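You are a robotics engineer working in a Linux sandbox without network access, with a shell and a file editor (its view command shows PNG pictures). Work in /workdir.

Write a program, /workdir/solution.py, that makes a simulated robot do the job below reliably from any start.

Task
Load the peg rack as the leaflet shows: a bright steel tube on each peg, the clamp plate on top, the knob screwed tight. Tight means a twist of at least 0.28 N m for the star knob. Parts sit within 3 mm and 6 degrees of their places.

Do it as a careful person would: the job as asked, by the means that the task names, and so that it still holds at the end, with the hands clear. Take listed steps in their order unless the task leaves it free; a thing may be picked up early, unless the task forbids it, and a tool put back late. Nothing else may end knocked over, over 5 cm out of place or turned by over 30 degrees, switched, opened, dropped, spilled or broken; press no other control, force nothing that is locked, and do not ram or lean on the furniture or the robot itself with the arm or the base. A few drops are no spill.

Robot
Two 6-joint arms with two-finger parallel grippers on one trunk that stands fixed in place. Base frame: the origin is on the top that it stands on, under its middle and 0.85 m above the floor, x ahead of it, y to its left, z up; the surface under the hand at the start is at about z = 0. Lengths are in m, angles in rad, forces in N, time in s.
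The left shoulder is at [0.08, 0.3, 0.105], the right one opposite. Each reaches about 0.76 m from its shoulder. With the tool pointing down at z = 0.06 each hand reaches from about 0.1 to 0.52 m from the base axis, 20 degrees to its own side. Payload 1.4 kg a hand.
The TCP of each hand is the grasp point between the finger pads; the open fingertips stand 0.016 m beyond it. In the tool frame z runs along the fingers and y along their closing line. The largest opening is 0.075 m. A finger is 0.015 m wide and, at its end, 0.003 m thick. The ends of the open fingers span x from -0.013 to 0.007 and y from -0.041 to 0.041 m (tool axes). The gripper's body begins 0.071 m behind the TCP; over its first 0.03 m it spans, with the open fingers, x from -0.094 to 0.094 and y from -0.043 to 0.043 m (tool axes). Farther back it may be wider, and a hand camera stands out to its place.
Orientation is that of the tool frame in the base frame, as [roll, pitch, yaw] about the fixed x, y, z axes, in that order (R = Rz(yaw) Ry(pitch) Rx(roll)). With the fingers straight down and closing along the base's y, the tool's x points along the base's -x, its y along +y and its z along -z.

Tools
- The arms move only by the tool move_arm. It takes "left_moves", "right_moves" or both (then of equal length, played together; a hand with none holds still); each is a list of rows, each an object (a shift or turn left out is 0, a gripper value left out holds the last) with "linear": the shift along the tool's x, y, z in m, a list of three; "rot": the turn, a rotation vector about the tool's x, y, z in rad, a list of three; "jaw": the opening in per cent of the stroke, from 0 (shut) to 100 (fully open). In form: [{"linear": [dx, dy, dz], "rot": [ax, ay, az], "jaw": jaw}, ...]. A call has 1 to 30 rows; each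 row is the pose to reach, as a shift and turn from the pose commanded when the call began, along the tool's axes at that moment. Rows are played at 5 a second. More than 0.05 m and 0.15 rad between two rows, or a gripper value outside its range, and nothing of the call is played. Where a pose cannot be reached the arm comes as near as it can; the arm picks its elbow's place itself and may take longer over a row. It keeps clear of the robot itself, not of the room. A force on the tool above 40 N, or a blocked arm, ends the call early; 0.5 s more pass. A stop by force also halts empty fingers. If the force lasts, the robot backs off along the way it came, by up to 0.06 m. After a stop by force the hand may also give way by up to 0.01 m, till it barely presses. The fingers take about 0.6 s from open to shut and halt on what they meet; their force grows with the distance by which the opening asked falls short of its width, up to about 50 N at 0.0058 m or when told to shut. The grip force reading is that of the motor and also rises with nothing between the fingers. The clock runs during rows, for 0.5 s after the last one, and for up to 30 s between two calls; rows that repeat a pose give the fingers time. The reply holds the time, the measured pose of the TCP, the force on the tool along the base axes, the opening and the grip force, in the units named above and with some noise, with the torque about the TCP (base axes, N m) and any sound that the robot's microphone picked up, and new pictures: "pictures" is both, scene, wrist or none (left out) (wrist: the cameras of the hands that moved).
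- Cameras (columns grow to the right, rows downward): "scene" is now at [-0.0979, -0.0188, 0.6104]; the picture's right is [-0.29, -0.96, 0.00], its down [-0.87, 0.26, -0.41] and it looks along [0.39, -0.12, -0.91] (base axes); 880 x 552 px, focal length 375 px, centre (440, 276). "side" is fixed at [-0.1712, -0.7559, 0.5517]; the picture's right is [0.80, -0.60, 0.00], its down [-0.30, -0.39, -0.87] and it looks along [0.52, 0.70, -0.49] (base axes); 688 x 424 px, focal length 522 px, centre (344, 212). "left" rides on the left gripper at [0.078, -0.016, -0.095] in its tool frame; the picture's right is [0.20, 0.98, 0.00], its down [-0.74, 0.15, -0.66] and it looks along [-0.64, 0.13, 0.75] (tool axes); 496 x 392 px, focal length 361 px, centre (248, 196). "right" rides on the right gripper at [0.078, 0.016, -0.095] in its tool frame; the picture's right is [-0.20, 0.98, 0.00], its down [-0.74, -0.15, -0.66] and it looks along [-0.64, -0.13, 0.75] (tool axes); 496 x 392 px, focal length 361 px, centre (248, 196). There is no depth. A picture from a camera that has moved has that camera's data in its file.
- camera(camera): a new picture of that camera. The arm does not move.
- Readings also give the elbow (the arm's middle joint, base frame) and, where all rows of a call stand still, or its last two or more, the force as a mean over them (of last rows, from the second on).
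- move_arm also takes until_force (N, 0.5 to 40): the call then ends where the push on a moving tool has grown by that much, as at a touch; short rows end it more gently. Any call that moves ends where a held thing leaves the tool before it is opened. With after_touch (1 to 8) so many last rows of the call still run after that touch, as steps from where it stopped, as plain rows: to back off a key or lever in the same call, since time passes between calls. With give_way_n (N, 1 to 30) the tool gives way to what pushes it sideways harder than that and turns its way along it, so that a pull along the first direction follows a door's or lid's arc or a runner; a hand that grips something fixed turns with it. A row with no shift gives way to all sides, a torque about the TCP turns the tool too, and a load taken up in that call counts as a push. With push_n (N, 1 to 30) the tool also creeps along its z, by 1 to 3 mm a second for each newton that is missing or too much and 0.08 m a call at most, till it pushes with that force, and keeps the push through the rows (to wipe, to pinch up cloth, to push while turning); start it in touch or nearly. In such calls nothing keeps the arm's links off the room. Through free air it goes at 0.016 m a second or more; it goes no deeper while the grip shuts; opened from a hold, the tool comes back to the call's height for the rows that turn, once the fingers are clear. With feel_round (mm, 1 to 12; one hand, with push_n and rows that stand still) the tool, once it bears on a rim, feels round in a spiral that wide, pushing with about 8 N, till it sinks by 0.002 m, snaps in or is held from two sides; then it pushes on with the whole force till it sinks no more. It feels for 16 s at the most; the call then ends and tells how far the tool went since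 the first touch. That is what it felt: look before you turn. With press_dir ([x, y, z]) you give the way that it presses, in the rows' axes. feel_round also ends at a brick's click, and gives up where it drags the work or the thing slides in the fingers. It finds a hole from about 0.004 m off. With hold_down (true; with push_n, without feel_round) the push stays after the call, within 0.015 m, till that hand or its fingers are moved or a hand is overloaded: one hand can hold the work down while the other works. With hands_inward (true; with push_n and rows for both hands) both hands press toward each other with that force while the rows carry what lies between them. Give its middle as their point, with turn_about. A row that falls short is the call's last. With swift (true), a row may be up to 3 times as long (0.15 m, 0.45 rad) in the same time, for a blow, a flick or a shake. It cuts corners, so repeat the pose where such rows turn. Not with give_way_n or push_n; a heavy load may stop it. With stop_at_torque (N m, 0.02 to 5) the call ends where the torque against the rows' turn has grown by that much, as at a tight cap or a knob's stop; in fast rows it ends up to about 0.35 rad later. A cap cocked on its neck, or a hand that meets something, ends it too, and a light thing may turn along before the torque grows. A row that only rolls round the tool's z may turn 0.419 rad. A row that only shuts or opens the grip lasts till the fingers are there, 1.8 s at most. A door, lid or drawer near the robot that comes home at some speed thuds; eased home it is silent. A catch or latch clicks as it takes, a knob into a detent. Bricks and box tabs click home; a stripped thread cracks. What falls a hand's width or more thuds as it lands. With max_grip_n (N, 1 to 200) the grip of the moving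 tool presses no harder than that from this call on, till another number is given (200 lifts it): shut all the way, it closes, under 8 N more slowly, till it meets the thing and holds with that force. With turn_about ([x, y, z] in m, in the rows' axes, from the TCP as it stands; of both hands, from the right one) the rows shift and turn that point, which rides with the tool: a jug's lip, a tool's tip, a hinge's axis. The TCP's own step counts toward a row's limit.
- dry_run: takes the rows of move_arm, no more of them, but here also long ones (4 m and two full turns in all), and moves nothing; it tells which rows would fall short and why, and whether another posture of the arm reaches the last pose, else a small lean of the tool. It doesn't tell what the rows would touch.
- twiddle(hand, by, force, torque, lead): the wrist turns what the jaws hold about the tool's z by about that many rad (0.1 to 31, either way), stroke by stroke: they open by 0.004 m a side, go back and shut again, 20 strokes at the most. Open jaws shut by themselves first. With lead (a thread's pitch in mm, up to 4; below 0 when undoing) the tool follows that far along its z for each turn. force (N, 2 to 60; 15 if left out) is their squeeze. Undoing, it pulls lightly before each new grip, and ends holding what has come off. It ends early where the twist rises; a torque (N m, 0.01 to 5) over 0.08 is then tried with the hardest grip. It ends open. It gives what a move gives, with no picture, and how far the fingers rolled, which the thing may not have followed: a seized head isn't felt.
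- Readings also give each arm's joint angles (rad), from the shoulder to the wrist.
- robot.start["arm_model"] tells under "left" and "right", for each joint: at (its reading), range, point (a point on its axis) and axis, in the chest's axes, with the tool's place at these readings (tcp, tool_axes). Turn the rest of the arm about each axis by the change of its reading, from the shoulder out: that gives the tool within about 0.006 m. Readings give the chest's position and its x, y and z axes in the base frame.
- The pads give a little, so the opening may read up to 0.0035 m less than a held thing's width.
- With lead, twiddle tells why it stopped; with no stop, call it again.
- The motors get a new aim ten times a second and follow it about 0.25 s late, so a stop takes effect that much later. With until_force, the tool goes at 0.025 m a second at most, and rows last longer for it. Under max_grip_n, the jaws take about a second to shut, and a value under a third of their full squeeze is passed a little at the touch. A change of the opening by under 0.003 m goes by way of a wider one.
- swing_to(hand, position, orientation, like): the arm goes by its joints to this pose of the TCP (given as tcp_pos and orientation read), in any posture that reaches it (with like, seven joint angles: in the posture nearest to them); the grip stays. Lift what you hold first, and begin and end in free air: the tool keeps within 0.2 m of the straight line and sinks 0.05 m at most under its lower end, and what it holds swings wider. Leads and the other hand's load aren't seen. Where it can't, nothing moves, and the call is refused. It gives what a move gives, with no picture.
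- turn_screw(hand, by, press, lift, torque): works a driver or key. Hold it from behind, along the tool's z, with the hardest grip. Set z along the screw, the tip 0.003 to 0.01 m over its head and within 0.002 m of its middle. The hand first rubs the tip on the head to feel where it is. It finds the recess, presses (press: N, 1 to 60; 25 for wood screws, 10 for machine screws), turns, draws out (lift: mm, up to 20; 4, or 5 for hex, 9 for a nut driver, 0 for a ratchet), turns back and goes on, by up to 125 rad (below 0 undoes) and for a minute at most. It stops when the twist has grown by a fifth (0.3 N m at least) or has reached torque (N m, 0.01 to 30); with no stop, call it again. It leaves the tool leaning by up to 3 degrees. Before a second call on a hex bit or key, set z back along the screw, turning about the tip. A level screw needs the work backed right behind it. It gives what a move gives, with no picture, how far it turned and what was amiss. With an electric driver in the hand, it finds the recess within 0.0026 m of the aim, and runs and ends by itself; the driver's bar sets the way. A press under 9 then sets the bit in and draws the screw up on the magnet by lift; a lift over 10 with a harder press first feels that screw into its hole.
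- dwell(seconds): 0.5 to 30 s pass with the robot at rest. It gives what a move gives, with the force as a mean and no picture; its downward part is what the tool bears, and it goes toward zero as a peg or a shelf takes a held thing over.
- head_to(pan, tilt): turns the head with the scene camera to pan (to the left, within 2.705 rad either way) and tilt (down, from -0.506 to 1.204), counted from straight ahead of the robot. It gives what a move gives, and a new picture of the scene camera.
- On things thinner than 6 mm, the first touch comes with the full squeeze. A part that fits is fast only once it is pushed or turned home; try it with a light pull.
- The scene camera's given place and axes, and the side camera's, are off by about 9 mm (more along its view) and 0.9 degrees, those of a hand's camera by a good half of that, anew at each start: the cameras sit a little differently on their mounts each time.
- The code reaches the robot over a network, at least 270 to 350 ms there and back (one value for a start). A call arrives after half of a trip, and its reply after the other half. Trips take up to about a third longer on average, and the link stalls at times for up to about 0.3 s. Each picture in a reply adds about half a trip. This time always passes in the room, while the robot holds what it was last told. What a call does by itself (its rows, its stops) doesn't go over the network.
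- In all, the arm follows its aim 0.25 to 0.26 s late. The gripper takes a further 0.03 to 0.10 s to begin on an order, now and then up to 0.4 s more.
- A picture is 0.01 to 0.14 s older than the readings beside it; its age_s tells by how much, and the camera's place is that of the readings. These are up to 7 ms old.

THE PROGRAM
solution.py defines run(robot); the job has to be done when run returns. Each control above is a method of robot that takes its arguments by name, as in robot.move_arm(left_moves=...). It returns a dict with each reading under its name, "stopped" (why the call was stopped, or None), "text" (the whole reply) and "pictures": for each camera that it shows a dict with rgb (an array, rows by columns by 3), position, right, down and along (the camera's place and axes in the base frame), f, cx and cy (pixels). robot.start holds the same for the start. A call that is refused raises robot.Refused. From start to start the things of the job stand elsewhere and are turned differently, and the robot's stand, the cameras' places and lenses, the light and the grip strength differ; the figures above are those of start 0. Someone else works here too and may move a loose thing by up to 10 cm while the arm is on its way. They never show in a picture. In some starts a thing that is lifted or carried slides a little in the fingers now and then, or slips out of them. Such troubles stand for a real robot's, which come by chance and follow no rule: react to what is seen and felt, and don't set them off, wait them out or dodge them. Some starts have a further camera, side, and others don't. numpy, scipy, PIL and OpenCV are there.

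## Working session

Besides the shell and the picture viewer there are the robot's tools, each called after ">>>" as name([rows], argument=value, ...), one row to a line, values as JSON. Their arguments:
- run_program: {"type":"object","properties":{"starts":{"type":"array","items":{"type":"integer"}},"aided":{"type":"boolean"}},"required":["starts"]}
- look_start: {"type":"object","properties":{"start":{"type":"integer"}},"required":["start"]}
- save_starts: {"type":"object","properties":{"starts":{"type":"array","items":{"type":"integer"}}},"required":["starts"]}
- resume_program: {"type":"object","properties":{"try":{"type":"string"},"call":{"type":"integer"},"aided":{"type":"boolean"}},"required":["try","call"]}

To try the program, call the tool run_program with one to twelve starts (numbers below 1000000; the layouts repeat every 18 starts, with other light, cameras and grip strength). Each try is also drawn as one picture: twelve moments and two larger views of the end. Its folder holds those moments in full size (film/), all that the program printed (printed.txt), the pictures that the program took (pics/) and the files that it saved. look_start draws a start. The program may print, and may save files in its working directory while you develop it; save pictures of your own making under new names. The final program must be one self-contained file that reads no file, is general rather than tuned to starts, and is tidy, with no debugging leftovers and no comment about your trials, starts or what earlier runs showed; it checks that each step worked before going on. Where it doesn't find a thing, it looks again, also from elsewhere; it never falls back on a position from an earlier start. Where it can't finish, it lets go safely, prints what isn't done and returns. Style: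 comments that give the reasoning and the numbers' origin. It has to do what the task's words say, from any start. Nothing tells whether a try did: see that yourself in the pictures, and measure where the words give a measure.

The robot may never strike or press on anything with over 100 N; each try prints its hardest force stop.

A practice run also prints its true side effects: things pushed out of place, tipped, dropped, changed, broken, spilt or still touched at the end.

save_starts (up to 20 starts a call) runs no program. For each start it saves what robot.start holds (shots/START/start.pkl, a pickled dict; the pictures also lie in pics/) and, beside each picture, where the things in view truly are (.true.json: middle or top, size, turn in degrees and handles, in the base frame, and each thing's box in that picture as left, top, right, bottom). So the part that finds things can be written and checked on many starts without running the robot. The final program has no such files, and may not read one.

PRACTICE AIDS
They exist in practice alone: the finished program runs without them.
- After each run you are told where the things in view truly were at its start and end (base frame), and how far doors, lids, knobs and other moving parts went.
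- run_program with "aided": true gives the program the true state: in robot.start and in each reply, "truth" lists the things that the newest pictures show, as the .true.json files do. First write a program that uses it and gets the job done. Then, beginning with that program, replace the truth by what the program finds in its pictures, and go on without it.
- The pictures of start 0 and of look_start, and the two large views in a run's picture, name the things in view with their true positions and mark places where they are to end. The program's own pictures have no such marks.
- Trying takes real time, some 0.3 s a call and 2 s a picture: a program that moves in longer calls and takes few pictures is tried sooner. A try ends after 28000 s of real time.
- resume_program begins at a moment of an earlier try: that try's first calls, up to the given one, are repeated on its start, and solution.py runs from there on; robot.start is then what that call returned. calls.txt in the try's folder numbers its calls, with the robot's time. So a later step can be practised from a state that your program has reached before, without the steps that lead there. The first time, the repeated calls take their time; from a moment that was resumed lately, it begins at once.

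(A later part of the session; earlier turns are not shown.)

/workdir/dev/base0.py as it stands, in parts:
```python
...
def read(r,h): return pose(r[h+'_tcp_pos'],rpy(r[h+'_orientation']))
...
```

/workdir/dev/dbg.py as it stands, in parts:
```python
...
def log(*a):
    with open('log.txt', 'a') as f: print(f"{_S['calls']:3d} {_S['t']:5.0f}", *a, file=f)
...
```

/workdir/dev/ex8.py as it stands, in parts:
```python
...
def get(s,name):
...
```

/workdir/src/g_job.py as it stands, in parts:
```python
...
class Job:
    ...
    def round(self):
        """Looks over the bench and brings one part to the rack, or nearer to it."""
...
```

>>> run_program(starts=[90,91,92,95,96,98,99,102,103,104,105,106], aided=true)

```text
start 90: the program ran to its end; ended at 6545 s after 1328 calls; force stops 0; side effects: none; picture: runs/029_start90/film.png
truly, at the start (base frame, m): bright tube middle [0.406, 0.294, 0.016], turned 98.0 degrees; bright tube middle [0.349, 0.134, 0.042], turned 24.0 degrees; bright tube middle [0.404, 0.192, 0.03], turned -31.0 degrees; bright tube middle [0.136, -0.126, 0.03], turned -39.0 degrees; bright tube middle [0.253, 0.265, 0.042], turned -19.0 degrees; bright tube middle [0.173, 0.014, 0.03], turned -85.0 degrees; clamp plate middle [0.275, -0.2, 0.031], turned -70.0 degrees; star knob middle [0.163, -0.373, 0.016], turned 125.0 degrees; black cylinder middle [0.461, -0.136, 0.059], turned 58.0 degrees; black cylinder middle [0.41, -0.083, 0.059], turned 21.0 degrees; black cylinder middle [0.512, -0.081, 0.059], turned 95.0 degrees; wooden dowel middle [0.323, 0.54, 0.049], turned -55.0 degrees; emergency stop button middle [0.287, 0.536, 0.145], slid to 0.0 (shut 0.0, open 0.005); black cylinder middle [0.563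, 0.078, 0.059], turned -90.0 degrees; black cylinder middle [0.46, -0.03, 0.059], turned -16.0 degrees; black cylinder middle [0.509, 0.024, 0.059], turned -53.0 degrees
truly, at the end (base frame, m): bright tube middle [0.232, -0.005, 0.052], turned 4.0 degrees; bright tube middle [0.275, 0.02, 0.052], turned 4.0 degrees; bright tube middle [0.319, -0.055, 0.052], turned 150.0 degrees; bright tube middle [0.232, -0.055, 0.052], turned -49.0 degrees; bright tube middle [0.319, -0.005, 0.052], turned -53.0 degrees; bright tube middle [0.274, -0.08, 0.052], turned -143.0 degrees; clamp plate middle [0.266, -0.045, 0.126], turned -30.0 degrees; star knob middle [0.163, -0.373, 0.016], turned 125.0 degrees
truly, parts that move: emergency stop button slides from 0 (shut) to 5 (open) mm: 0 at the start, 0 to 0 on the way, 0 at the end; loose back film margin turns from -100 (shut) to 100 (open) degrees: -0 at the start, -0 to -0 on the way, -0 at the end; loose front film margin turns from -100 (shut) to 100 (open) degrees: 0.1 at the start, 0.1 to 0.1 on the way, 0.1 at the end
Setback: the right arm was stopped: test drop
Setback: the left arm was stopped: test drop
Setback: the tube is not seen on the rack
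Setback: the left arm was stopped: test drop
Setback: the right arm was stopped: test drop
Setback: the clamp plate is not seen on the rack
Setback: no clamp plate was found
Setback: no clamp plate was found
Setback: no clamp plate was found
Setback: no clamp plate was found
Setback: no clamp plate was found
Setback: no clamp plate was found
Setback: no clamp plate was found
Setback: no clamp plate was found
Setback: no clamp plate was found
Setback: no clamp plate was found
Setback: no clamp plate was found
Setback: no clamp plate was found
Setback: no clamp plate was found
Setback: no clamp plate was found
Not done: the knob is not tight. Not on the rack: 1 clamp plate, 1 star knob

start 91: the program ran to its end; ended at 1943 s after 384 calls; force stops 0; side effects: none; picture: runs/029_start91/film.png
truly, at the start (base frame, m): bright tube middle [0.381, 0.001, 0.03], turned -71.0 degrees; bright tube middle [0.293, 0.035, 0.042], turned 124.0 degrees; bright tube middle [0.142, -0.05, 0.03], turned 128.0 degrees; bright tube middle [0.148, 0.094, 0.016], turned -155.0 degrees; bright tube middle [0.413, 0.139, 0.03], turned 81.0 degrees; bright tube middle [0.224, 0.209, 0.03], turned 171.0 degrees; clamp plate middle [0.275, -0.3, 0.031], turned -70.0 degrees; star knob middle [0.139, -0.389, 0.016], turned -56.0 degrees; black cylinder middle [0.461, -0.236, 0.059], turned 58.0 degrees; black cylinder middle [0.41, -0.183, 0.059], turned 21.0 degrees; black cylinder middle [0.512, -0.181, 0.059], turned 95.0 degrees; black cylinder middle [0.46, -0.13, 0.059], turned -16.0 degrees; teach pendant middle [0.379, 0.522, 0.101], turned -90.0 degrees; peg rack middle [0.275, -0.13, 0.069], turned -90.0 degrees; green kit board middle [0.275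, -0.13, 0.006], turned -90.0 degrees; red fixture board middle [0.478, 0.494, 0.072], turned -88.0 degrees
truly, at the end (base frame, m): bright tube middle [0.275, -0.18, 0.052], turned -79.0 degrees; bright tube middle [0.318, -0.105, 0.052], turned 105.0 degrees; bright tube middle [0.232, -0.106, 0.052], turned 107.0 degrees; bright tube middle [0.318, -0.155, 0.052], turned 168.0 degrees; bright tube middle [0.275, -0.08, 0.052], turned 48.0 degrees; bright tube middle [0.231, -0.155, 0.052], turned 121.0 degrees; clamp plate middle [0.275, -0.13, 0.091], turned -30.0 degrees; star knob middle [0.414, -0.265, 0.019], turned -116.0 degrees
truly, parts that move: loose back film margin turns from -100 (shut) to 100 (open) degrees: -0 at the start, -0 to -0 on the way, -0 at the end; loose front film margin turns from -100 (shut) to 100 (open) degrees: 0.1 at the start, 0.1 to 0.1 on the way, 0.1 at the end
Setback: the tube is not as it was seen
Setback: the right arm was stopped: test drop
Setback: the left arm was stopped: test drop
Setback: the right arm was stopped: test drop
Setback: the right arm was stopped: test drop
Setback: the right arm was stopped: it does not follow its rows
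Setback: the right arm was stopped: test drop
Setback: the star knob cannot be gripped as it lies
Setback: no hand can bring the star knob to the rack
Setback: the star knob cannot be gripped as it lies
Setback: no hand can bring the star knob to the rack
Setback: no hand can bring the star knob to the rack
Setback: no hand can bring the star knob to the rack
Setback: the star knob cannot be gripped as it lies
Setback: no hand can bring the star knob to the rack
Setback: the star knob cannot be gripped as it lies
Setback: no hand can bring the star knob to the rack
Setback: the star knob cannot be gripped as it lies
Setback: the star knob is not as it was seen
Setback: no star knob was found
Not done: the knob is not tight. Not on the rack: 1 star knob

start 92: the program ran to its end; ended at 3662 s after 1080 calls; force stops 0; side effects: bath tube on the floor; picture: runs/029_start92/film.png
truly, at the start (base frame, m): bright tube middle [0.357, 0.02, 0.016], turned 92.0 degrees; bright tube middle [0.325, 0.161, 0.03], turned 47.0 degrees; bright tube middle [0.263, 0.021, 0.042], turned 66.0 degrees; bright tube middle [0.25, 0.237, 0.03], turned 39.0 degrees; bright tube middle [0.175, -0.017, 0.042], turned 134.0 degrees; bright tube middle [0.128, 0.053, 0.03], turned -16.0 degrees; clamp plate middle [0.262, -0.292, 0.031], turned 6.0 degrees; star knob middle [0.232, -0.413, 0.028], turned 12.0 degrees; loose back film margin middle [0.373, 0.401, 0.169], turned to -0.0 degrees (shut -100.0, open 100.0); black cylinder middle [0.411, -0.236, 0.059], turned 58.0 degrees; black cylinder middle [0.36, -0.183, 0.059], turned 21.0 degrees; black cylinder middle [0.462, -0.181, 0.059], turned 95.0 degrees; wooden dowel middle [0.273, 0.44, 0.049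], turned -55.0 degrees; black cylinder middle [0.41, -0.13, 0.059], turned -16.0 degrees; peg rack middle [0.225, -0.13, 0.069], turned -90.0 degrees; green kit board middle [0.225, -0.13, 0.006], turned -90.0 degrees
truly, at the end (base frame, m): bright tube middle [0.27, -0.106, 0.052], turned 154.0 degrees; bright tube middle [0.226, -0.18, 0.052], turned -173.0 degrees; bright tube middle [-0.382, -0.32, -0.834], turned 121.0 degrees; bright tube middle [0.228, -0.079, 0.052], turned -33.0 degrees; bright tube middle [0.207, -0.12, 0.038], turned 147.0 degrees; bright tube middle [0.179, 0.13, 0.042], turned -116.0 degrees; clamp plate middle [0.262, -0.292, 0.031], turned 6.0 degrees; star knob middle [0.232, -0.413, 0.028], turned 12.0 degrees
truly, parts that move: loose back film margin turns from -100 (shut) to 100 (open) degrees: -0 at the start, -0 to -0 on the way, -0 at the end; emergency stop button slides from 0 (shut) to 5 (open) mm: 0 at the start, 0 to 0 on the way, 0 at the end; loose front film margin turns from -100 (shut) to 100 (open) degrees: 0.1 at the start, 0.1 to 0.1 on the way, 0.1 at the end
Setback: the right arm was stopped: test drop
Setback: the tube is not seen on the rack
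Setback: the left hand is held up
Setback: the left arm was stopped: test drop
Setback: the tube is not seen on the rack
Setback: the left arm was stopped: test drop
Setback: the tube is not seen on the rack
Setback: the left hand is held up
Setback: the tube does not go on
Setback: the tube does not go on
Setback: the tube does not go on
Setback: the tube does not go on
Setback: the tube does not go on
Setback: the tube does not go on
Setback: the tube does not go on
Setback: the tube is not as it was seen
Setback: the right hand is held up
Setback: the tube is not as it was seen
Setback: the tube does not go on
Setback: the tube does not go on
Not done: the knob is not tight. Not on the rack: 3 tube, 1 clamp plate, 1 star knob

start 95: the program ran to its end; ended at 4002 s after 831 calls; force stops 0; side effects: none; picture: runs/029_start95/film.png
truly, at the start (base frame, m): bright tube middle [0.172, 0.193, 0.03], turned 123.0 degrees; bright tube middle [0.147, -0.033, 0.03], turned -179.0 degrees; bright tube middle [0.396, 0.24, 0.03], turned 12.0 degrees; bright tube middle [0.417, 0.123, 0.03], turned -177.0 degrees; bright tube middle [0.153, 0.025, 0.03], turned -144.0 degrees; bright tube middle [0.253, 0.33, 0.03], turned -38.0 degrees; clamp plate middle [0.204, -0.196, 0.028], turned 1.0 degrees; star knob middle [0.33, -0.187, 0.028], turned -57.0 degrees; black cylinder middle [0.461, -0.136, 0.059], turned 58.0 degrees; black cylinder middle [0.41, -0.083, 0.059], turned 21.0 degrees; black cylinder middle [0.512, -0.081, 0.059], turned 95.0 degrees; black cylinder middle [0.563, 0.078, 0.059], turned -90.0 degrees; black cylinder middle [0.46, -0.03, 0.059], turned -16.0 degrees; black cylinder middle [0.509, 0.024, 0.059], turned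 -53.0 degrees; peg rack middle [0.275, -0.03, 0.069], turned -90.0 degrees; green kit board middle [0.275, -0.03, 0.006], turned -90.0 degrees
truly, at the end (base frame, m): bright tube middle [0.232, -0.054, 0.052], turned -128.0 degrees; bright tube middle [0.318, -0.054, 0.052], turned 36.0 degrees; bright tube middle [0.275, 0.02, 0.052], turned -27.0 degrees; bright tube middle [0.274, -0.08, 0.052], turned 91.0 degrees; bright tube middle [0.232, -0.005, 0.052], turned -139.0 degrees; bright tube middle [0.318, -0.005, 0.052], turned 71.0 degrees; clamp plate middle [0.28, -0.031, 0.129], turned 40.0 degrees; star knob middle [0.368, -0.072, 0.023], turned -90.0 degrees
truly, parts that move: loose back film margin turns from -100 (shut) to 100 (open) degrees: -0 at the start, -0 to -0 on the way, -0 at the end; emergency stop button slides from 0 (shut) to 5 (open) mm: 0 at the start, 0 to 0 on the way, 0 at the end; loose front film margin turns from -100 (shut) to 100 (open) degrees: 0.1 at the start, 0.1 to 0.1 on the way, 0.1 at the end
Setback: the right arm was stopped: test drop
Setback: the right arm was stopped: test drop
Setback: the left arm was stopped: test drop
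Setback: the tube is not seen on the rack
Setback: the tube is not as it was seen
Setback: the right arm was stopped: test drop
Setback: the right arm was stopped: test drop
Setback: no hand can bring the star knob to the rack
Setback: no hand can bring the star knob to the rack
Setback: no hand can bring the star knob to the rack
Setback: no hand can bring the star knob to the rack
Setback: no hand can bring the star knob to the rack
Setback: no star knob was found
Setback: no hand can bring the star knob to the rack
Setback: no hand can bring the star knob to the rack
Setback: no star knob was found
Setback: no hand can bring the star knob to the rack
Setback: no hand can bring the star knob to the rack
Setback: no hand can bring the star knob to the rack
Setback: no star knob was found
Not done: the knob is not tight. Not on the rack: 1 star knob

start 96: the program did not end by itself; ended at 839 s after 230 calls; force stops 0; side effects: none; picture: runs/029_start96/film.png
truly, at the start (base frame, m): bright tube middle [0.201, 0.509, 0.03], turned -89.0 degrees; bright tube middle [0.151, 0.458, 0.03], turned -58.0 degrees; bright tube middle [0.383, 0.242, 0.03], turned -112.0 degrees; bright tube middle [0.324, 0.358, 0.042], turned 62.0 degrees; bright tube middle [0.287, 0.538, 0.03], turned 158.0 degrees; bright tube middle [0.309, 0.445, 0.042], turned -134.0 degrees; clamp plate middle [0.164, -0.002, 0.026], turned 130.0 degrees; star knob middle [0.209, -0.183, 0.016], turned -3.0 degrees; black cylinder middle [0.509, 0.224, 0.059], turned -53.0 degrees; black cylinder middle [0.46, 0.17, 0.059], turned -16.0 degrees; black cylinder middle [0.563, 0.278, 0.059], turned -90.0 degrees; black cylinder middle [0.41, 0.117, 0.059], turned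 21.0 degrees; peg rack middle [0.275, 0.17, 0.069], turned -90.0 degrees; green kit board middle [0.275, 0.17, 0.006], turned -90.0 degrees; black cylinder middle [0.512, 0.119, 0.059], turned 95.0 degrees; black cylinder middle [0.461, 0.064, 0.059], turned 58.0 degrees
truly, at the end (base frame, m): bright tube middle [0.232, 0.146, 0.052], turned 172.0 degrees; bright tube middle [0.319, 0.145, 0.052], turned -70.0 degrees; bright tube middle [0.318, 0.195, 0.052], turned -123.0 degrees; bright tube middle [0.276, 0.22, 0.052], turned 31.0 degrees; bright tube middle [0.231, 0.195, 0.052], turned -79.0 degrees; bright tube middle [0.275, 0.121, 0.052], turned 156.0 degrees; clamp plate middle [0.164, -0.002, 0.026], turned 130.0 degrees; star knob middle [0.209, -0.183, 0.016], turned -3.0 degrees
truly, parts that move: loose back film margin turns from -100 (shut) to 100 (open) degrees: -0 at the start, -0 to -0 on the way, -0 at the end; emergency stop button slides from 0 (shut) to 5 (open) mm: 0 at the start, 0 to 0 on the way, 0 at the end; loose front film margin turns from -100 (shut) to 100 (open) degrees: 0.1 at the start, 0.1 to 0.1 on the way, 0.1 at the end
Setback: the left arm was stopped: test drop
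Setback: the tube is not seen on the rack
Setback: the left arm was stopped: test drop
Setback: the left arm was stopped: test drop

start 98: the program ran to its end; ended at 6614 s after 1211 calls; force stops 0; side effects: none; picture: runs/029_start98/film.png
truly, at the start (base frame, m): bright tube middle [0.378, 0.109, 0.03], turned 87.0 degrees; bright tube middle [0.143, 0.162, 0.03], turned 2.0 degrees; bright tube middle [0.198, 0.213, 0.042], turned -50.0 degrees; bright tube middle [0.399, 0.198, 0.03], turned 125.0 degrees; bright tube middle [0.275, 0.096, 0.042], turned -178.0 degrees; bright tube middle [0.167, -0.048, 0.03], turned 130.0 degrees; clamp plate middle [0.345, -0.204, 0.028], turned -1.0 degrees; star knob middle [0.296, -0.382, 0.016], turned -161.0 degrees; black cylinder middle [0.461, -0.136, 0.059], turned 58.0 degrees; black cylinder middle [0.41, -0.083, 0.059], turned 21.0 degrees; black cylinder middle [0.512, -0.081, 0.059], turned 95.0 degrees; emergency stop button middle [0.287, 0.536, 0.145], slid to 0.0 (shut 0.0, open 0.005); black cylinder middle [0.563, 0.078, 0.059], turned -90.0 degrees; black cylinder middle [0.46, -0.03, 0.059], turned -16.0 degrees; black cylinder middle [0.509, 0.024, 0.059], turned -53.0 degrees; peg rack middle [0.275, -0.03, 0.069], turned -90.0 degrees
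truly, at the end (base frame, m): bright tube middle [0.275, 0.02, 0.052], turned 69.0 degrees; bright tube middle [-0.018, 0.181, 0.016], turned 139.0 degrees; bright tube middle [0.274, -0.08, 0.052], turned -31.0 degrees; bright tube middle [0.232, -0.056, 0.052], turned 78.0 degrees; bright tube middle [0.318, -0.005, 0.052], turned 172.0 degrees; bright tube middle [0.232, -0.005, 0.052], turned 137.0 degrees; clamp plate middle [0.345, -0.204, 0.028], turned -1.0 degrees; star knob middle [0.296, -0.382, 0.016], turned -161.0 degrees
truly, parts that move: emergency stop button slides from 0 (shut) to 5 (open) mm: 0 at the start, 0 to 0 on the way, 0 at the end; loose back film margin turns from -100 (shut) to 100 (open) degrees: -0 at the start, -0 to -0 on the way, -0 at the end; control box main switch turns from 0 (shut) to 90 (open) degrees: 0 at the start, 0 to 0 on the way, 0 at the end; loose front film margin turns from -100 (shut) to 100 (open) degrees: 0.1 at the start, 0.1 to 0.1 on the way, 0.1 at the end
Setback: the left arm was stopped: test drop
Setback: the left arm was stopped: test drop
Setback: no tube was found
Setback: no tube was found
Setback: no tube was found
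Setback: no tube was found
Setback: no tube was found
Setback: the tube is not as it was seen
Setback: no tube was found
Setback: no hand can bring the tube to the rack
Setback: no tube was found
Setback: no tube was found
Setback: no tube was found
Setback: no tube was found
Setback: the tube is not as it was seen
Setback: no tube was found
Setback: no tube was found
Setback: no tube was found
Setback: the tube is not as it was seen
Setback: no tube was found
Not done: the knob is not tight. Not on the rack: 1 tube, 1 clamp plate, 1 star knob

start 99: the program ran to its end; ended at 1049 s after 241 calls; force stops 0; side effects: none; picture: runs/029_start99/film.png
truly, at the start (base frame, m): bright tube middle [0.405, -0.211, 0.03], turned -23.0 degrees; bright tube middle [0.333, -0.074, 0.016], turned -177.0 degrees; bright tube middle [0.224, -0.077, 0.03], turned -28.0 degrees; bright tube middle [0.389, -0.391, 0.03], turned 19.0 degrees; bright tube middle [0.142, -0.184, 0.03], turned 40.0 degrees; bright tube middle [0.175, -0.275, 0.03], turned 149.0 degrees; clamp plate middle [0.165, -0.595, 0.026], turned 95.0 degrees; star knob middle [0.287, -0.77, 0.021], turned 8.0 degrees; teach pendant middle [0.379, 0.222, 0.101], turned -90.0 degrees; black cylinder middle [0.509, -0.376, 0.059], turned -53.0 degrees; loose front film margin middle [0.283, 0.211, 0.072], turned to 0.1 degrees (shut -100.0, open 100.0); black cylinder middle [0.46, -0.43, 0.059], turned -16.0 degrees; black cylinder middle [0.563, -0.322, 0.059], turned -90.0 degrees; red fixture board middle [0.478, 0.194, 0.072], turned -88.0 degrees; emergency stop button middle [0.287, 0.136, 0.145], slid to 0.0 (shut 0.0, open 0.005); loose back film margin middle [0.423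, 0.101, 0.169], turned to -0.0 degrees (shut -100.0, open 100.0)
truly, at the end (base frame, m): bright tube middle [0.318, -0.405, 0.052], turned -63.0 degrees; bright tube middle [0.767, -0.148, 0.016], turned 14.0 degrees; bright tube middle [0.275, -0.48, 0.052], turned -117.0 degrees; bright tube middle [0.318, -0.454, 0.052], turned 60.0 degrees; bright tube middle [0.232, -0.405, 0.052], turned -42.0 degrees; bright tube middle [0.231, -0.455, 0.052], turned 90.0 degrees; clamp plate middle [0.165, -0.595, 0.026], turned 95.0 degrees; star knob middle [0.287, -0.77, 0.021], turned 8.0 degrees
truly, parts that move: loose front film margin turns from -100 (shut) to 100 (open) degrees: 0.1 at the start, 0.1 to 0.1 on the way, 0.1 at the end; emergency stop button slides from 0 (shut) to 5 (open) mm: 0 at the start, 0 to 0 on the way, 0 at the end; loose back film margin turns from -100 (shut) to 100 (open) degrees: -0 at the start, -0 to -0 on the way, -0 at the end
Setback: the right arm was stopped: test drop
Setback: the tube is not seen on the rack
Setback: the right arm was stopped: it does not follow its rows
Setback: the right arm was stopped: test drop
Setback: the right arm was stopped: test drop
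Setback: the tube is not as it was seen
Setback: the left hand cannot get a view of the rack
Setback: the left hand cannot get a view of the rack
Setback: the left hand cannot get a view of the rack
Setback: the left hand cannot get a view of the rack
Setback: the left hand cannot get a view of the rack
Setback: the left hand cannot get a view of the rack
Setback: the left hand cannot get a view of the rack
Setback: the left hand cannot get a view of the rack
Setback: the left hand cannot get a view of the rack
Setback: the left hand cannot get a view of the rack
Setback: the left hand cannot get a view of the rack
Setback: the left hand cannot get a view of the rack
Setback: the left hand cannot get a view of the rack
Setback: the left hand cannot get a view of the rack
Not done: the knob is not tight. Not on the rack: 1 tube, 1 clamp plate, 1 star knob

start 102: the program ran to its end; ended at 6297 s after 1151 calls; force stops 0; side effects: none; picture: runs/029_start102/film.png
truly, at the start (base frame, m): bright tube middle [0.373, 0.038, 0.03], turned 58.0 degrees; bright tube middle [0.165, 0.02, 0.03], turned 149.0 degrees; bright tube middle [0.198, 0.227, 0.03], turned 161.0 degrees; bright tube middle [0.335, 0.224, 0.03], turned -168.0 degrees; bright tube middle [0.178, 0.136, 0.03], turned 38.0 degrees; bright tube middle [0.407, 0.097, 0.03], turned -102.0 degrees; clamp plate middle [0.216, -0.333, 0.031], turned 33.0 degrees; star knob middle [0.239, -0.501, 0.016], turned -69.0 degrees; black cylinder middle [0.461, -0.236, 0.059], turned 58.0 degrees; loose back film margin middle [0.423, 0.401, 0.169], turned to -0.0 degrees (shut -100.0, open 100.0); black cylinder middle [0.41, -0.183, 0.059], turned 21.0 degrees; black cylinder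 middle [0.512, -0.181, 0.059], turned 95.0 degrees; wooden dowel middle [0.323, 0.44, 0.049], turned -55.0 degrees; black cylinder middle [0.46, -0.13, 0.059], turned -16.0 degrees; teach pendant middle [0.379, 0.522, 0.101], turned -90.0 degrees; peg rack middle [0.275, -0.13, 0.069], turned -90.0 degrees
truly, at the end (base frame, m): bright tube middle [0.232, -0.105, 0.052], turned 29.0 degrees; bright tube middle [0.276, -0.08, 0.052], turned 123.0 degrees; bright tube middle [0.299, -0.152, 0.063], turned -148.0 degrees; bright tube middle [0.274, -0.18, 0.052], turned 95.0 degrees; bright tube middle [0.318, -0.106, 0.052], turned -7.0 degrees; bright tube middle [0.232, -0.154, 0.052], turned -142.0 degrees; clamp plate middle [0.216, -0.333, 0.031], turned 33.0 degrees; star knob middle [0.239, -0.501, 0.016], turned -69.0 degrees
truly, parts that move: loose back film margin turns from -100 (shut) to 100 (open) degrees: -0 at the start, -0 to -0 on the way, -0 at the end; emergency stop button slides from 0 (shut) to 5 (open) mm: 0 at the start, 0 to 0 on the way, 0 at the end; loose front film margin turns from -100 (shut) to 100 (open) degrees: 0.1 at the start, 0.1 to 0.1 on the way, 0.1 at the end
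Setback: the right arm was stopped: test drop
Setback: the left arm was stopped: test drop
Setback: the left arm was stopped: it does not follow its rows
Setback: the right arm was stopped: test drop
Setback: the tube is not seen on the rack
Setback: no tube was found
Setback: no tube was found
Setback: no tube was found
Setback: no tube was found
Setback: no tube was found
Setback: no hand can bring the tube to the rack
Setback: the tube is not as it was seen
Setback: no tube was found
Setback: no tube was found
Setback: no tube was found
Setback: no hand can bring the tube to the rack
Setback: no tube was found
Setback: no tube was found
Setback: no tube was found
Setback: no tube was found
Not done: the knob is not tight. Not on the rack: 1 tube, 1 clamp plate, 1 star knob

start 103: the program ran to its end; ended at 1290 s after 425 calls; force stops 0; side effects: none; picture: runs/029_start103/film.png
truly, at the start (base frame, m): bright tube middle [0.373, 0.134, 0.03], turned 149.0 degrees; bright tube middle [0.163, -0.271, 0.03], turned -56.0 degrees; bright tube middle [0.416, 0.004, 0.03], turned 12.0 degrees; bright tube middle [0.151, 0.019, 0.016], turned 93.0 degrees; bright tube middle [0.208, 0.228, 0.03], turned -3.0 degrees; bright tube middle [0.299, 0.231, 0.03], turned -177.0 degrees; clamp plate middle [0.328, -0.375, 0.031], turned 150.0 degrees; star knob middle [0.142, -0.134, 0.016], turned 46.0 degrees; black cylinder middle [0.461, -0.236, 0.059], turned 58.0 degrees; black cylinder middle [0.41, -0.183, 0.059], turned 21.0 degrees; black cylinder middle [0.512, -0.181, 0.059], turned 95.0 degrees; emergency stop button middle [0.287, 0.436, 0.145], slid to 0.0 (shut 0.0, open 0.005); black cylinder middle [0.46, -0.13, 0.059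], turned -16.0 degrees; teach pendant middle [0.379, 0.522, 0.101], turned -90.0 degrees; peg rack middle [0.275, -0.13, 0.069], turned -90.0 degrees; green kit board middle [0.275, -0.13, 0.006], turned -90.0 degrees
truly, at the end (base frame, m): bright tube middle [0.275, -0.081, 0.052], turned 117.0 degrees; bright tube middle [0.23, -0.155, 0.052], turned 143.0 degrees; bright tube middle [0.318, -0.107, 0.052], turned 1.0 degrees; bright tube middle [0.317, -0.157, 0.052], turned 30.0 degrees; bright tube middle [0.273, -0.181, 0.052], turned -47.0 degrees; bright tube middle [0.231, -0.106, 0.052], turned 75.0 degrees; clamp plate middle [0.274, -0.132, 0.091], turned -151.0 degrees; star knob middle [0.275, -0.131, 0.126], turned -24.0 degrees
truly, parts that move: emergency stop button slides from 0 (shut) to 5 (open) mm: 0 at the start, 0 to 0 on the way, 0 at the end; loose back film margin turns from -100 (shut) to 100 (open) degrees: -0 at the start, -0 to -0 on the way, -0 at the end; loose front film margin turns from -100 (shut) to 100 (open) degrees: 0.1 at the start, 0.1 to 0.1 on the way, 0.1 at the end; control box main switch turns from 0 (shut) to 90 (open) degrees: 0 at the start, 0 to 0 on the way, 0 at the end
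Setback: the left arm was stopped: test drop
Setback: the left arm was stopped: test drop
Setback: the left arm was stopped: test drop
The rack is loaded and the knob is tight.

start 104: the program ran to its end; ended at 3081 s after 509 calls; force stops 0; side effects: none; picture: runs/029_start104/film.png
truly, at the start (base frame, m): bright tube middle [0.161, 0.185, 0.042], turned 16.0 degrees; bright tube middle [0.363, 0.209, 0.03], turned -57.0 degrees; bright tube middle [0.128, 0.176, 0.03], turned 161.0 degrees; bright tube middle [0.27, 0.439, 0.016], turned 179.0 degrees; bright tube middle [0.175, 0.406, 0.03], turned -100.0 degrees; bright tube middle [0.302, 0.315, 0.042], turned 2.0 degrees; clamp plate middle [0.278, -0.239, 0.026], turned 87.0 degrees; star knob middle [0.111, -0.106, 0.016], turned 10.0 degrees; black cylinder middle [0.513, 0.178, 0.059], turned -90.0 degrees; black cylinder middle [0.459, 0.124, 0.059], turned -53.0 degrees; black cylinder middle [0.41, 0.07, 0.059], turned -16.0 degrees; black cylinder middle [0.411, -0.036, 0.059], turned 58.0 degrees; black cylinder middle [0.36, 0.017, 0.059], turned 21.0 degrees; black cylinder middle [0.462, 0.019, 0.059], turned 95.0 degrees; peg rack middle [0.225, 0.07, 0.069], turned -90.0 degrees; green kit board middle [0.225, 0.07, 0.006], turned -90.0 degrees
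truly, at the end (base frame, m): bright tube middle [0.225, 0.02, 0.052], turned -5.0 degrees; bright tube middle [0.268, 0.096, 0.052], turned -82.0 degrees; bright tube middle [0.225, 0.12, 0.052], turned 50.0 degrees; bright tube middle [0.496, 0.215, 0.016], turned -76.0 degrees; bright tube middle [0.182, 0.046, 0.052], turned 159.0 degrees; bright tube middle [0.182, 0.096, 0.052], turned -59.0 degrees; clamp plate middle [0.278, -0.239, 0.026], turned 87.0 degrees; star knob middle [0.111, -0.106, 0.016], turned 10.0 degrees
truly, parts that move: emergency stop button slides from 0 (shut) to 5 (open) mm: 0 at the start, 0 to 0 on the way, 0 at the end; loose back film margin turns from -100 (shut) to 100 (open) degrees: -0 at the start, -0 to -0 on the way, -0 at the end; loose front film margin turns from -100 (shut) to 100 (open) degrees: 0.1 at the start, 0.1 to 0.1 on the way, 0.1 at the end
Setback: the left arm was stopped: test drop
Setback: the tube is not as it was seen
Setback: the left arm was stopped: test drop
Setback: no hand can bring the tube to the rack
Setback: no hand can bring the tube to the rack
Setback: no hand can bring the tube to the rack
Setback: the tube is not as it was seen
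Setback: no hand can bring the tube to the rack
Setback: no tube was found
Setback: no hand can bring the tube to the rack
Setback: the tube is not as it was seen
Setback: the tube is not as it was seen
Setback: the tube is not as it was seen
Setback: no hand can bring the tube to the rack
Setback: the tube is not as it was seen
Setback: no tube was found
Setback: no hand can bring the tube to the rack
Setback: no hand can bring the tube to the rack
Setback: no hand can bring the tube to the rack
Setback: the tube is not as it was seen
Not done: the knob is not tight. Not on the rack: 1 tube, 1 clamp plate, 1 star knob

start 105: the program ran to its end; ended at 2045 s after 430 calls; force stops 0; side effects: none; picture: runs/029_start105/film.png
truly, at the start (base frame, m): bright tube middle [0.382, 0.049, 0.03], turned 81.0 degrees; bright tube middle [0.315, 0.259, 0.03], turned 110.0 degrees; bright tube middle [0.152, 0.12, 0.03], turned -57.0 degrees; bright tube middle [0.346, 0.121, 0.042], turned -131.0 degrees; bright tube middle [0.139, 0.003, 0.03], turned -25.0 degrees; bright tube middle [0.405, 0.134, 0.03], turned 158.0 degrees; clamp plate middle [0.275, -0.25, 0.031], turned -70.0 degrees; star knob middle [0.331, -0.382, 0.028], turned 158.0 degrees; black cylinder middle [0.461, -0.186, 0.059], turned 58.0 degrees; black cylinder middle [0.41, -0.133, 0.059], turned 21.0 degrees; black cylinder middle [0.512, -0.131, 0.059], turned 95.0 degrees; wooden dowel middle [0.323, 0.49, 0.049], turned -55.0 degrees; emergency stop button middle [0.287, 0.486, 0.145], slid to 0.0 (shut 0.0, open 0.005); black cylinder middle [0.46, -0.08, 0.059], turned -16.0 degrees; peg rack middle [0.275, -0.08, 0.069], turned -90.0 degrees; teach pendant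 middle [0.379, 0.572, 0.101], turned -90.0 degrees
truly, at the end (base frame, m): bright tube middle [0.318, -0.055, 0.052], turned 61.0 degrees; bright tube middle [0.274, -0.13, 0.052], turned 59.0 degrees; bright tube middle [0.318, -0.105, 0.052], turned 159.0 degrees; bright tube middle [0.232, -0.055, 0.052], turned -162.0 degrees; bright tube middle [0.232, -0.104, 0.052], turned -94.0 degrees; bright tube middle [0.275, -0.029, 0.052], turned 138.0 degrees; clamp plate middle [0.275, -0.08, 0.091], turned -90.0 degrees; star knob middle [0.332, -0.167, 0.033], turned -77.0 degrees
truly, parts that move: emergency stop button slides from 0 (shut) to 5 (open) mm: 0 at the start, 0 to 0 on the way, 0 at the end; loose back film margin turns from -100 (shut) to 100 (open) degrees: -0 at the start, -0 to -0 on the way, -0 at the end; control box main switch turns from 0 (shut) to 90 (open) degrees: 0 at the start, 0 to 0 on the way, 0 at the end; loose front film margin turns from -100 (shut) to 100 (open) degrees: 0.1 at the start, 0.1 to 0.1 on the way, 0.1 at the end
Setback: the right arm was stopped: test drop
Setback: the tube is not seen on the rack
Setback: the right arm was stopped: test drop
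Setback: the tube is not seen on the rack
Setback: the left arm was stopped: test drop
Setback: the tube cannot be gripped as it lies
Setback: the tube is not as it was seen
Setback: the tube is not as it was seen
Setback: the tube is not as it was seen
Setback: the tube is not as it was seen
Setback: the left arm was stopped: it does not follow its rows
Setback: the right arm was stopped: test drop
Setback: the star knob is not seen on the rack
Setback: the star knob is not as it was seen
Setback: the star knob is not as it was seen
Setback: the star knob is not as it was seen
Setback: the star knob is not as it was seen
Setback: the star knob is not as it was seen
Setback: the star knob is not as it was seen
Setback: the star knob is not as it was seen
Not done: the knob is not tight. Not on the rack: 1 star knob

start 106: the program ran to its end; ended at 4909 s after 932 calls; force stops 0; side effects: bath tube on the floor; picture: runs/029_start106/film.png
truly, at the start (base frame, m): bright tube middle [0.289, 0.227, 0.042], turned 162.0 degrees; bright tube middle [0.168, -0.064, 0.03], turned 10.0 degrees; bright tube middle [0.14, -0.013, 0.03], turned 178.0 degrees; bright tube middle [0.152, 0.087, 0.016], turned 89.0 degrees; bright tube middle [0.262, 0.17, 0.042], turned -151.0 degrees; bright tube middle [0.219, 0.263, 0.042], turned -95.0 degrees; clamp plate middle [0.33, -0.208, 0.031], turned 89.0 degrees; star knob middle [0.196, -0.198, 0.028], turned -19.0 degrees; black cylinder middle [0.461, -0.136, 0.059], turned 58.0 degrees; black cylinder middle [0.41, -0.083, 0.059], turned 21.0 degrees; black cylinder middle [0.512, -0.081, 0.059], turned 95.0 degrees; emergency stop button middle [0.287, 0.536, 0.145], slid to 0.0 (shut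 0.0, open 0.005); black cylinder middle [0.563, 0.078, 0.059], turned -90.0 degrees; black cylinder middle [0.46, -0.03, 0.059], turned -16.0 degrees; black cylinder middle [0.509, 0.024, 0.059], turned -53.0 degrees; peg rack middle [0.275, -0.03, 0.069], turned -90.0 degrees
truly, at the end (base frame, m): bright tube middle [0.32, 0.0, 0.065], turned 140.0 degrees; bright tube middle [0.231, -0.055, 0.052], turned 11.0 degrees; bright tube middle [-0.296, -0.204, -0.834], turned -100.0 degrees; bright tube middle [0.232, -0.004, 0.052], turned -107.0 degrees; bright tube middle [0.274, 0.02, 0.052], turned -169.0 degrees; bright tube middle [0.274, -0.08, 0.052], turned -165.0 degrees; clamp plate middle [0.33, -0.208, 0.031], turned 89.0 degrees; star knob middle [0.196, -0.198, 0.028], turned -20.0 degrees
truly, parts that move: emergency stop button slides from 0 (shut) to 5 (open) mm: 0 at the start, 0 to 0 on the way, 0 at the end; loose back film margin turns from -100 (shut) to 100 (open) degrees: -0 at the start, -0 to -0 on the way, -0 at the end; loose front film margin turns from -100 (shut) to 100 (open) degrees: 0.1 at the start, 0.1 to 0.1 on the way, 0.1 at the end
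Setback: the right arm was stopped: test drop
Setback: the tube is not seen on the rack
Setback: the left arm was stopped: test drop
Setback: the left arm was stopped: test drop
Setback: the tube is not as it was seen
Setback: the tube is not as it was seen
Setback: no tube was found
Setback: the tube is not as it was seen
Setback: no tube was found
Setback: no tube was found
Setback: no tube was found
Setback: no hand can bring the tube to the rack
Setback: no tube was found
Setback: no hand can bring the tube to the rack
Setback: no hand can bring the tube to the rack
Setback: no tube was found
Setback: the tube is not as it was seen
Setback: no tube was found
Setback: the tube is not as it was seen
Setback: the tube is not as it was seen
Not done: the knob is not tight. Not on the rack: 1 tube, 1 clamp plate, 1 star knob
```

```bash
cd /workdir; cat > dev/drops.py <<'E'
import pickle,glob,numpy as np,sys,re
RK=[(.275,-.03),(.275,-.13),(.225,-.13),(.275,-.03),(.275,-.08),(.275,-.03),(.275,.17),(.225,.02),(.275,-.03),(.275,-.43),(.275,-.43),(.275,-.03),(.275,-.13),(.275,-.13),(.225,.07),(.275,-.08),(.275,-.03),(.275,-.03)]
for d in sorted(glob.glob('runs/'+sys.argv[1]+'_*')):
    try:T=pickle.load(open(d+'/trail.pkl','rb'))
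    except IOError: continue
    rk=np.array([*RK[int(d.split('start')[1])%18],0]);L=open(d+'/log.txt').read().split('\n')
    calls=[int(l.split()[0])-1 for l in L if ' DROP ' in l or 'REPLY' in l and 'left the tool' in l]
    for i in calls:
        n,kw,r=T[i];h='left' if 'left_moves' in kw else 'right';p=np.array(r[h+'_tcp_pos'])
        g=max(k for k in range(i) if T[k][1].get(h+'_moves') and T[k][1][h+'_moves'][0].get('jaw')==0)
        b=next((T[k][2]['truth'] for k in range(g,-1,-1) if T[k][0]=='head_to' and T[k][2].get('truth')),[])
        a=next((T[k][2]['truth'] for k in range(i,len(T)) if T[k][0]=='head_to' and T[k][2].get('truth')),[])
        new=[(t['name'][-4:],*((np.array(t['centre'])-rk)*1000).round().astype(int).tolist(),t['tilt']) for t in a if not any(np.linalg.norm(np.array(t['centre'])-u['centre'])<.004 for u in b) and t['name'][-4:] in('tube','late','knob')]
        print(d[5:8],d[14:],i+1,'REAL' if 'left the tool' in r['text'] else 'test','dt %.0f'%(r['time_s']-T[g][2]['time_s']),((p-rk)*1000).round().astype(int),new)
E
python3 dev/drops.py 029; python3 dev/drops.py '02[3-8]' | grep REAL; tail -5 runs/029_start96/log.txt | cut -c1-160; ls runs/029_start96 | grep -v jpg
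```

```text
029 102 22 test dt 14 [ 11  51 106] [('tube', 1, 50, 52, 0)]
029 102 115 REAL dt 5 [-82 266 120] [('tube', -38, 353, 16, 90)]
029 102 115 REAL dt 5 [-82 266 120] [('tube', -38, 353, 16, 90)]
029 102 213 test dt 9 [ 47 -26 116] [('tube', 24, -22, 63, 143)]
029 103 49 test dt 4 [-67 342 105] [('tube', -38, 373, 16, 90)]
029 103 63 test dt 8 [  3 183 122] [('tube', 18, 200, 42, 0)]
029 103 80 test dt 15 [-41  25 104] [('tube', -44, 25, 52, 0)]
029 104 22 test dt 12 [ 45  24 103] [('tube', 43, 26, 52, 0)]
029 104 130 test dt 7 [134 186 183] [('tube', 271, 145, 16, 90)]
029 105 19 test dt 9 [-45  20 110] [('tube', -204, 115, 16, 90)]
029 105 51 test dt 6 [  0  48 145] [('tube', -29, 92, 33, 100)]
029 105 76 test dt 15 [-30  37 107] [('tube', -43, 25, 52, 0)]
029 105 349 test dt 6 [  7 -18 188] [('knob', 57, -87, 33, 90)]
029 106 19 test dt 12 [-44 -31 103] [('tube', -98, -4, 24, 108)]
029 106 92 test dt 12 [ 38  20 107] [('tube', 47, 31, 66, 15)]
029 106 114 test dt 7 [-43  53 162] [('tube', -28, 87, 42, 0)]
029 90 18 test dt 4 [-84  39 118] [('tube', -117, 0, 16, 90)]
029 90 56 test dt 6 [ 39  52 206] [('tube', 120, 106, 16, 90)]
029 90 100 test dt 11 [ 44  27 103] [('tube', 44, 25, 52, 0)]
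029 90 301 test dt 10 [  1  -6 168] [('late', -9, -15, 126, 45)]
029 91 49 test dt 10 [  1 -43 131] [('tube', 0, -50, 52, 0)]
029 91 73 test dt 5 [ 89 145 124] [('tube', 123, 218, 30, 0)]
029 91 176 test dt 15 [ 41 -18 112] [('tube', 43, -25, 52, 180)]
029 91 197 test dt 11 [ -1   9 162] [('late', 0, 0, 91, 0)]
029 91 226 test dt 8 [  38 -142   87] [('knob', 139, -135, 19, 60)]
029 92 22 test dt 8 [  5  54 117] [('tube', -23, 32, 56, 55)]
029 92 73 test dt 12 [-47  20 106] [('tube', -607, -190, -834, 90), ('tube', -19, 13, 38, 90)]
029 92 102 test dt 15 [-48  16 106] [('tube', -61, 28, 64, 35)]
029 95 17 test dt 6 [-52  40 147] [('tube', -43, 25, 52, 0)]
029 95 42 test dt 6 [-40 -30 137] [('tube', -138, 0, 16, 90)]
029 95 78 test dt 7 [-39  -3 139] [('tube', -132, -59, 16, 90)]
029 95 254 test dt 13 [ -7  13 159] [('late', 5, 0, 129, 37)]
029 95 274 test dt 9 [  7 -36 167] [('knob', 93, -42, 23, 99)]
029 98 62 test dt 8 [-35  -9 144] [('tube', -43, -26, 52, 0)]
029 98 102 test dt 6 [-36  46 193] [('tube', -293, 211, 16, 90)]
029 99 65 test dt 7 [ -1  49 148] [('tube', 18, 129, 28, 90)]
029 99 145 test dt 13 [ -3 248  72] [('tube', -5, 241, 42, 180)]
029 99 160 test dt 6 [ 57  65 177] [('tube', 492, 282, 16, 90), ('tube', 55, 88, 28, 90)]
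023 0 44 REAL dt 3 [ 73 166 103] []
024 21 64 REAL dt 5 [-21  90 161] [('tube', -128, 125, 16, 90)]
024 21 102 REAL dt 22 [ -2 143 101] [('tube', 23, 135, 42, 0)]
024 21 193 REAL dt 5 [-38 164  72] [('tube', -74, 221, 28, 91)]
026 37 145 REAL dt 3 [ -9 147 104] [('tube', 0, 135, 42, 180)]
026 39 166 REAL dt 10 [ -5 141  97] [('tube', 13, 177, 42, 180)]
026 46 19 REAL dt 5 [  3 -43 147] [('tube', 10, -104, 42, 0)]
026 46 160 REAL dt 4 [ 43  76 166] [('tube', -6, 165, 42, 0)]
026 46 196 REAL dt 6 [  9 214  70] [('tube', 48, 196, 28, 90)]
028 63 74 REAL dt 5 [ -4  54 145] [('tube', -46, 118, 42, 0)]
028 69 47 REAL dt 3 [-123  196   97] [('tube', -134, 157, 16, 90)]
223   820 load [-1.2 -0.   0.2 -2.6 -3.8  0. ] [112.] [132]
223   820 sight left x [-0.4  0.3  0.9 -1.6 -2.6  1.1] n [107   0  23  99 115  82 112] [0.84 0.   0.55 0.9  0.93 0.64 0.85]
225   826 DROP tube [0.318 0.145 0.109]
226   827 SETBACK the left arm was stopped: test drop
227   829 route left 2 0.0184 0.77
calls.txt
film
film.png
log.txt
pics
printed.txt
solution.py
```

```bash
cd /workdir; ls; wc -l src/*; cat dev/build.sh
```

```text
__pycache__
dev
pics
runs
shots
solution.py
src
src_bak_c3
src_bak_c4
start0
v
    75 src/a_geom.py
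   243 src/b_shapes.py
   210 src/c_view.py
   314 src/d_bench.py
   327 src/e_arm.py
   294 src/f_plan.py
   554 src/g_job.py
  2017 total
#!/bin/bash
# build.sh [True|False|final] [experiment.py]
cd /workdir
if [ "$1" = final ]; then cat src/[a-z]_*.py | grep -v '  #D$' > solution.py
else (cat src/[a-z]_*.py $2 dev/dbg.py; echo "USE_TRUTH = ${1:-False}") > solution.py; fi
python3 -m py_compile solution.py && wc -l solution.py
```

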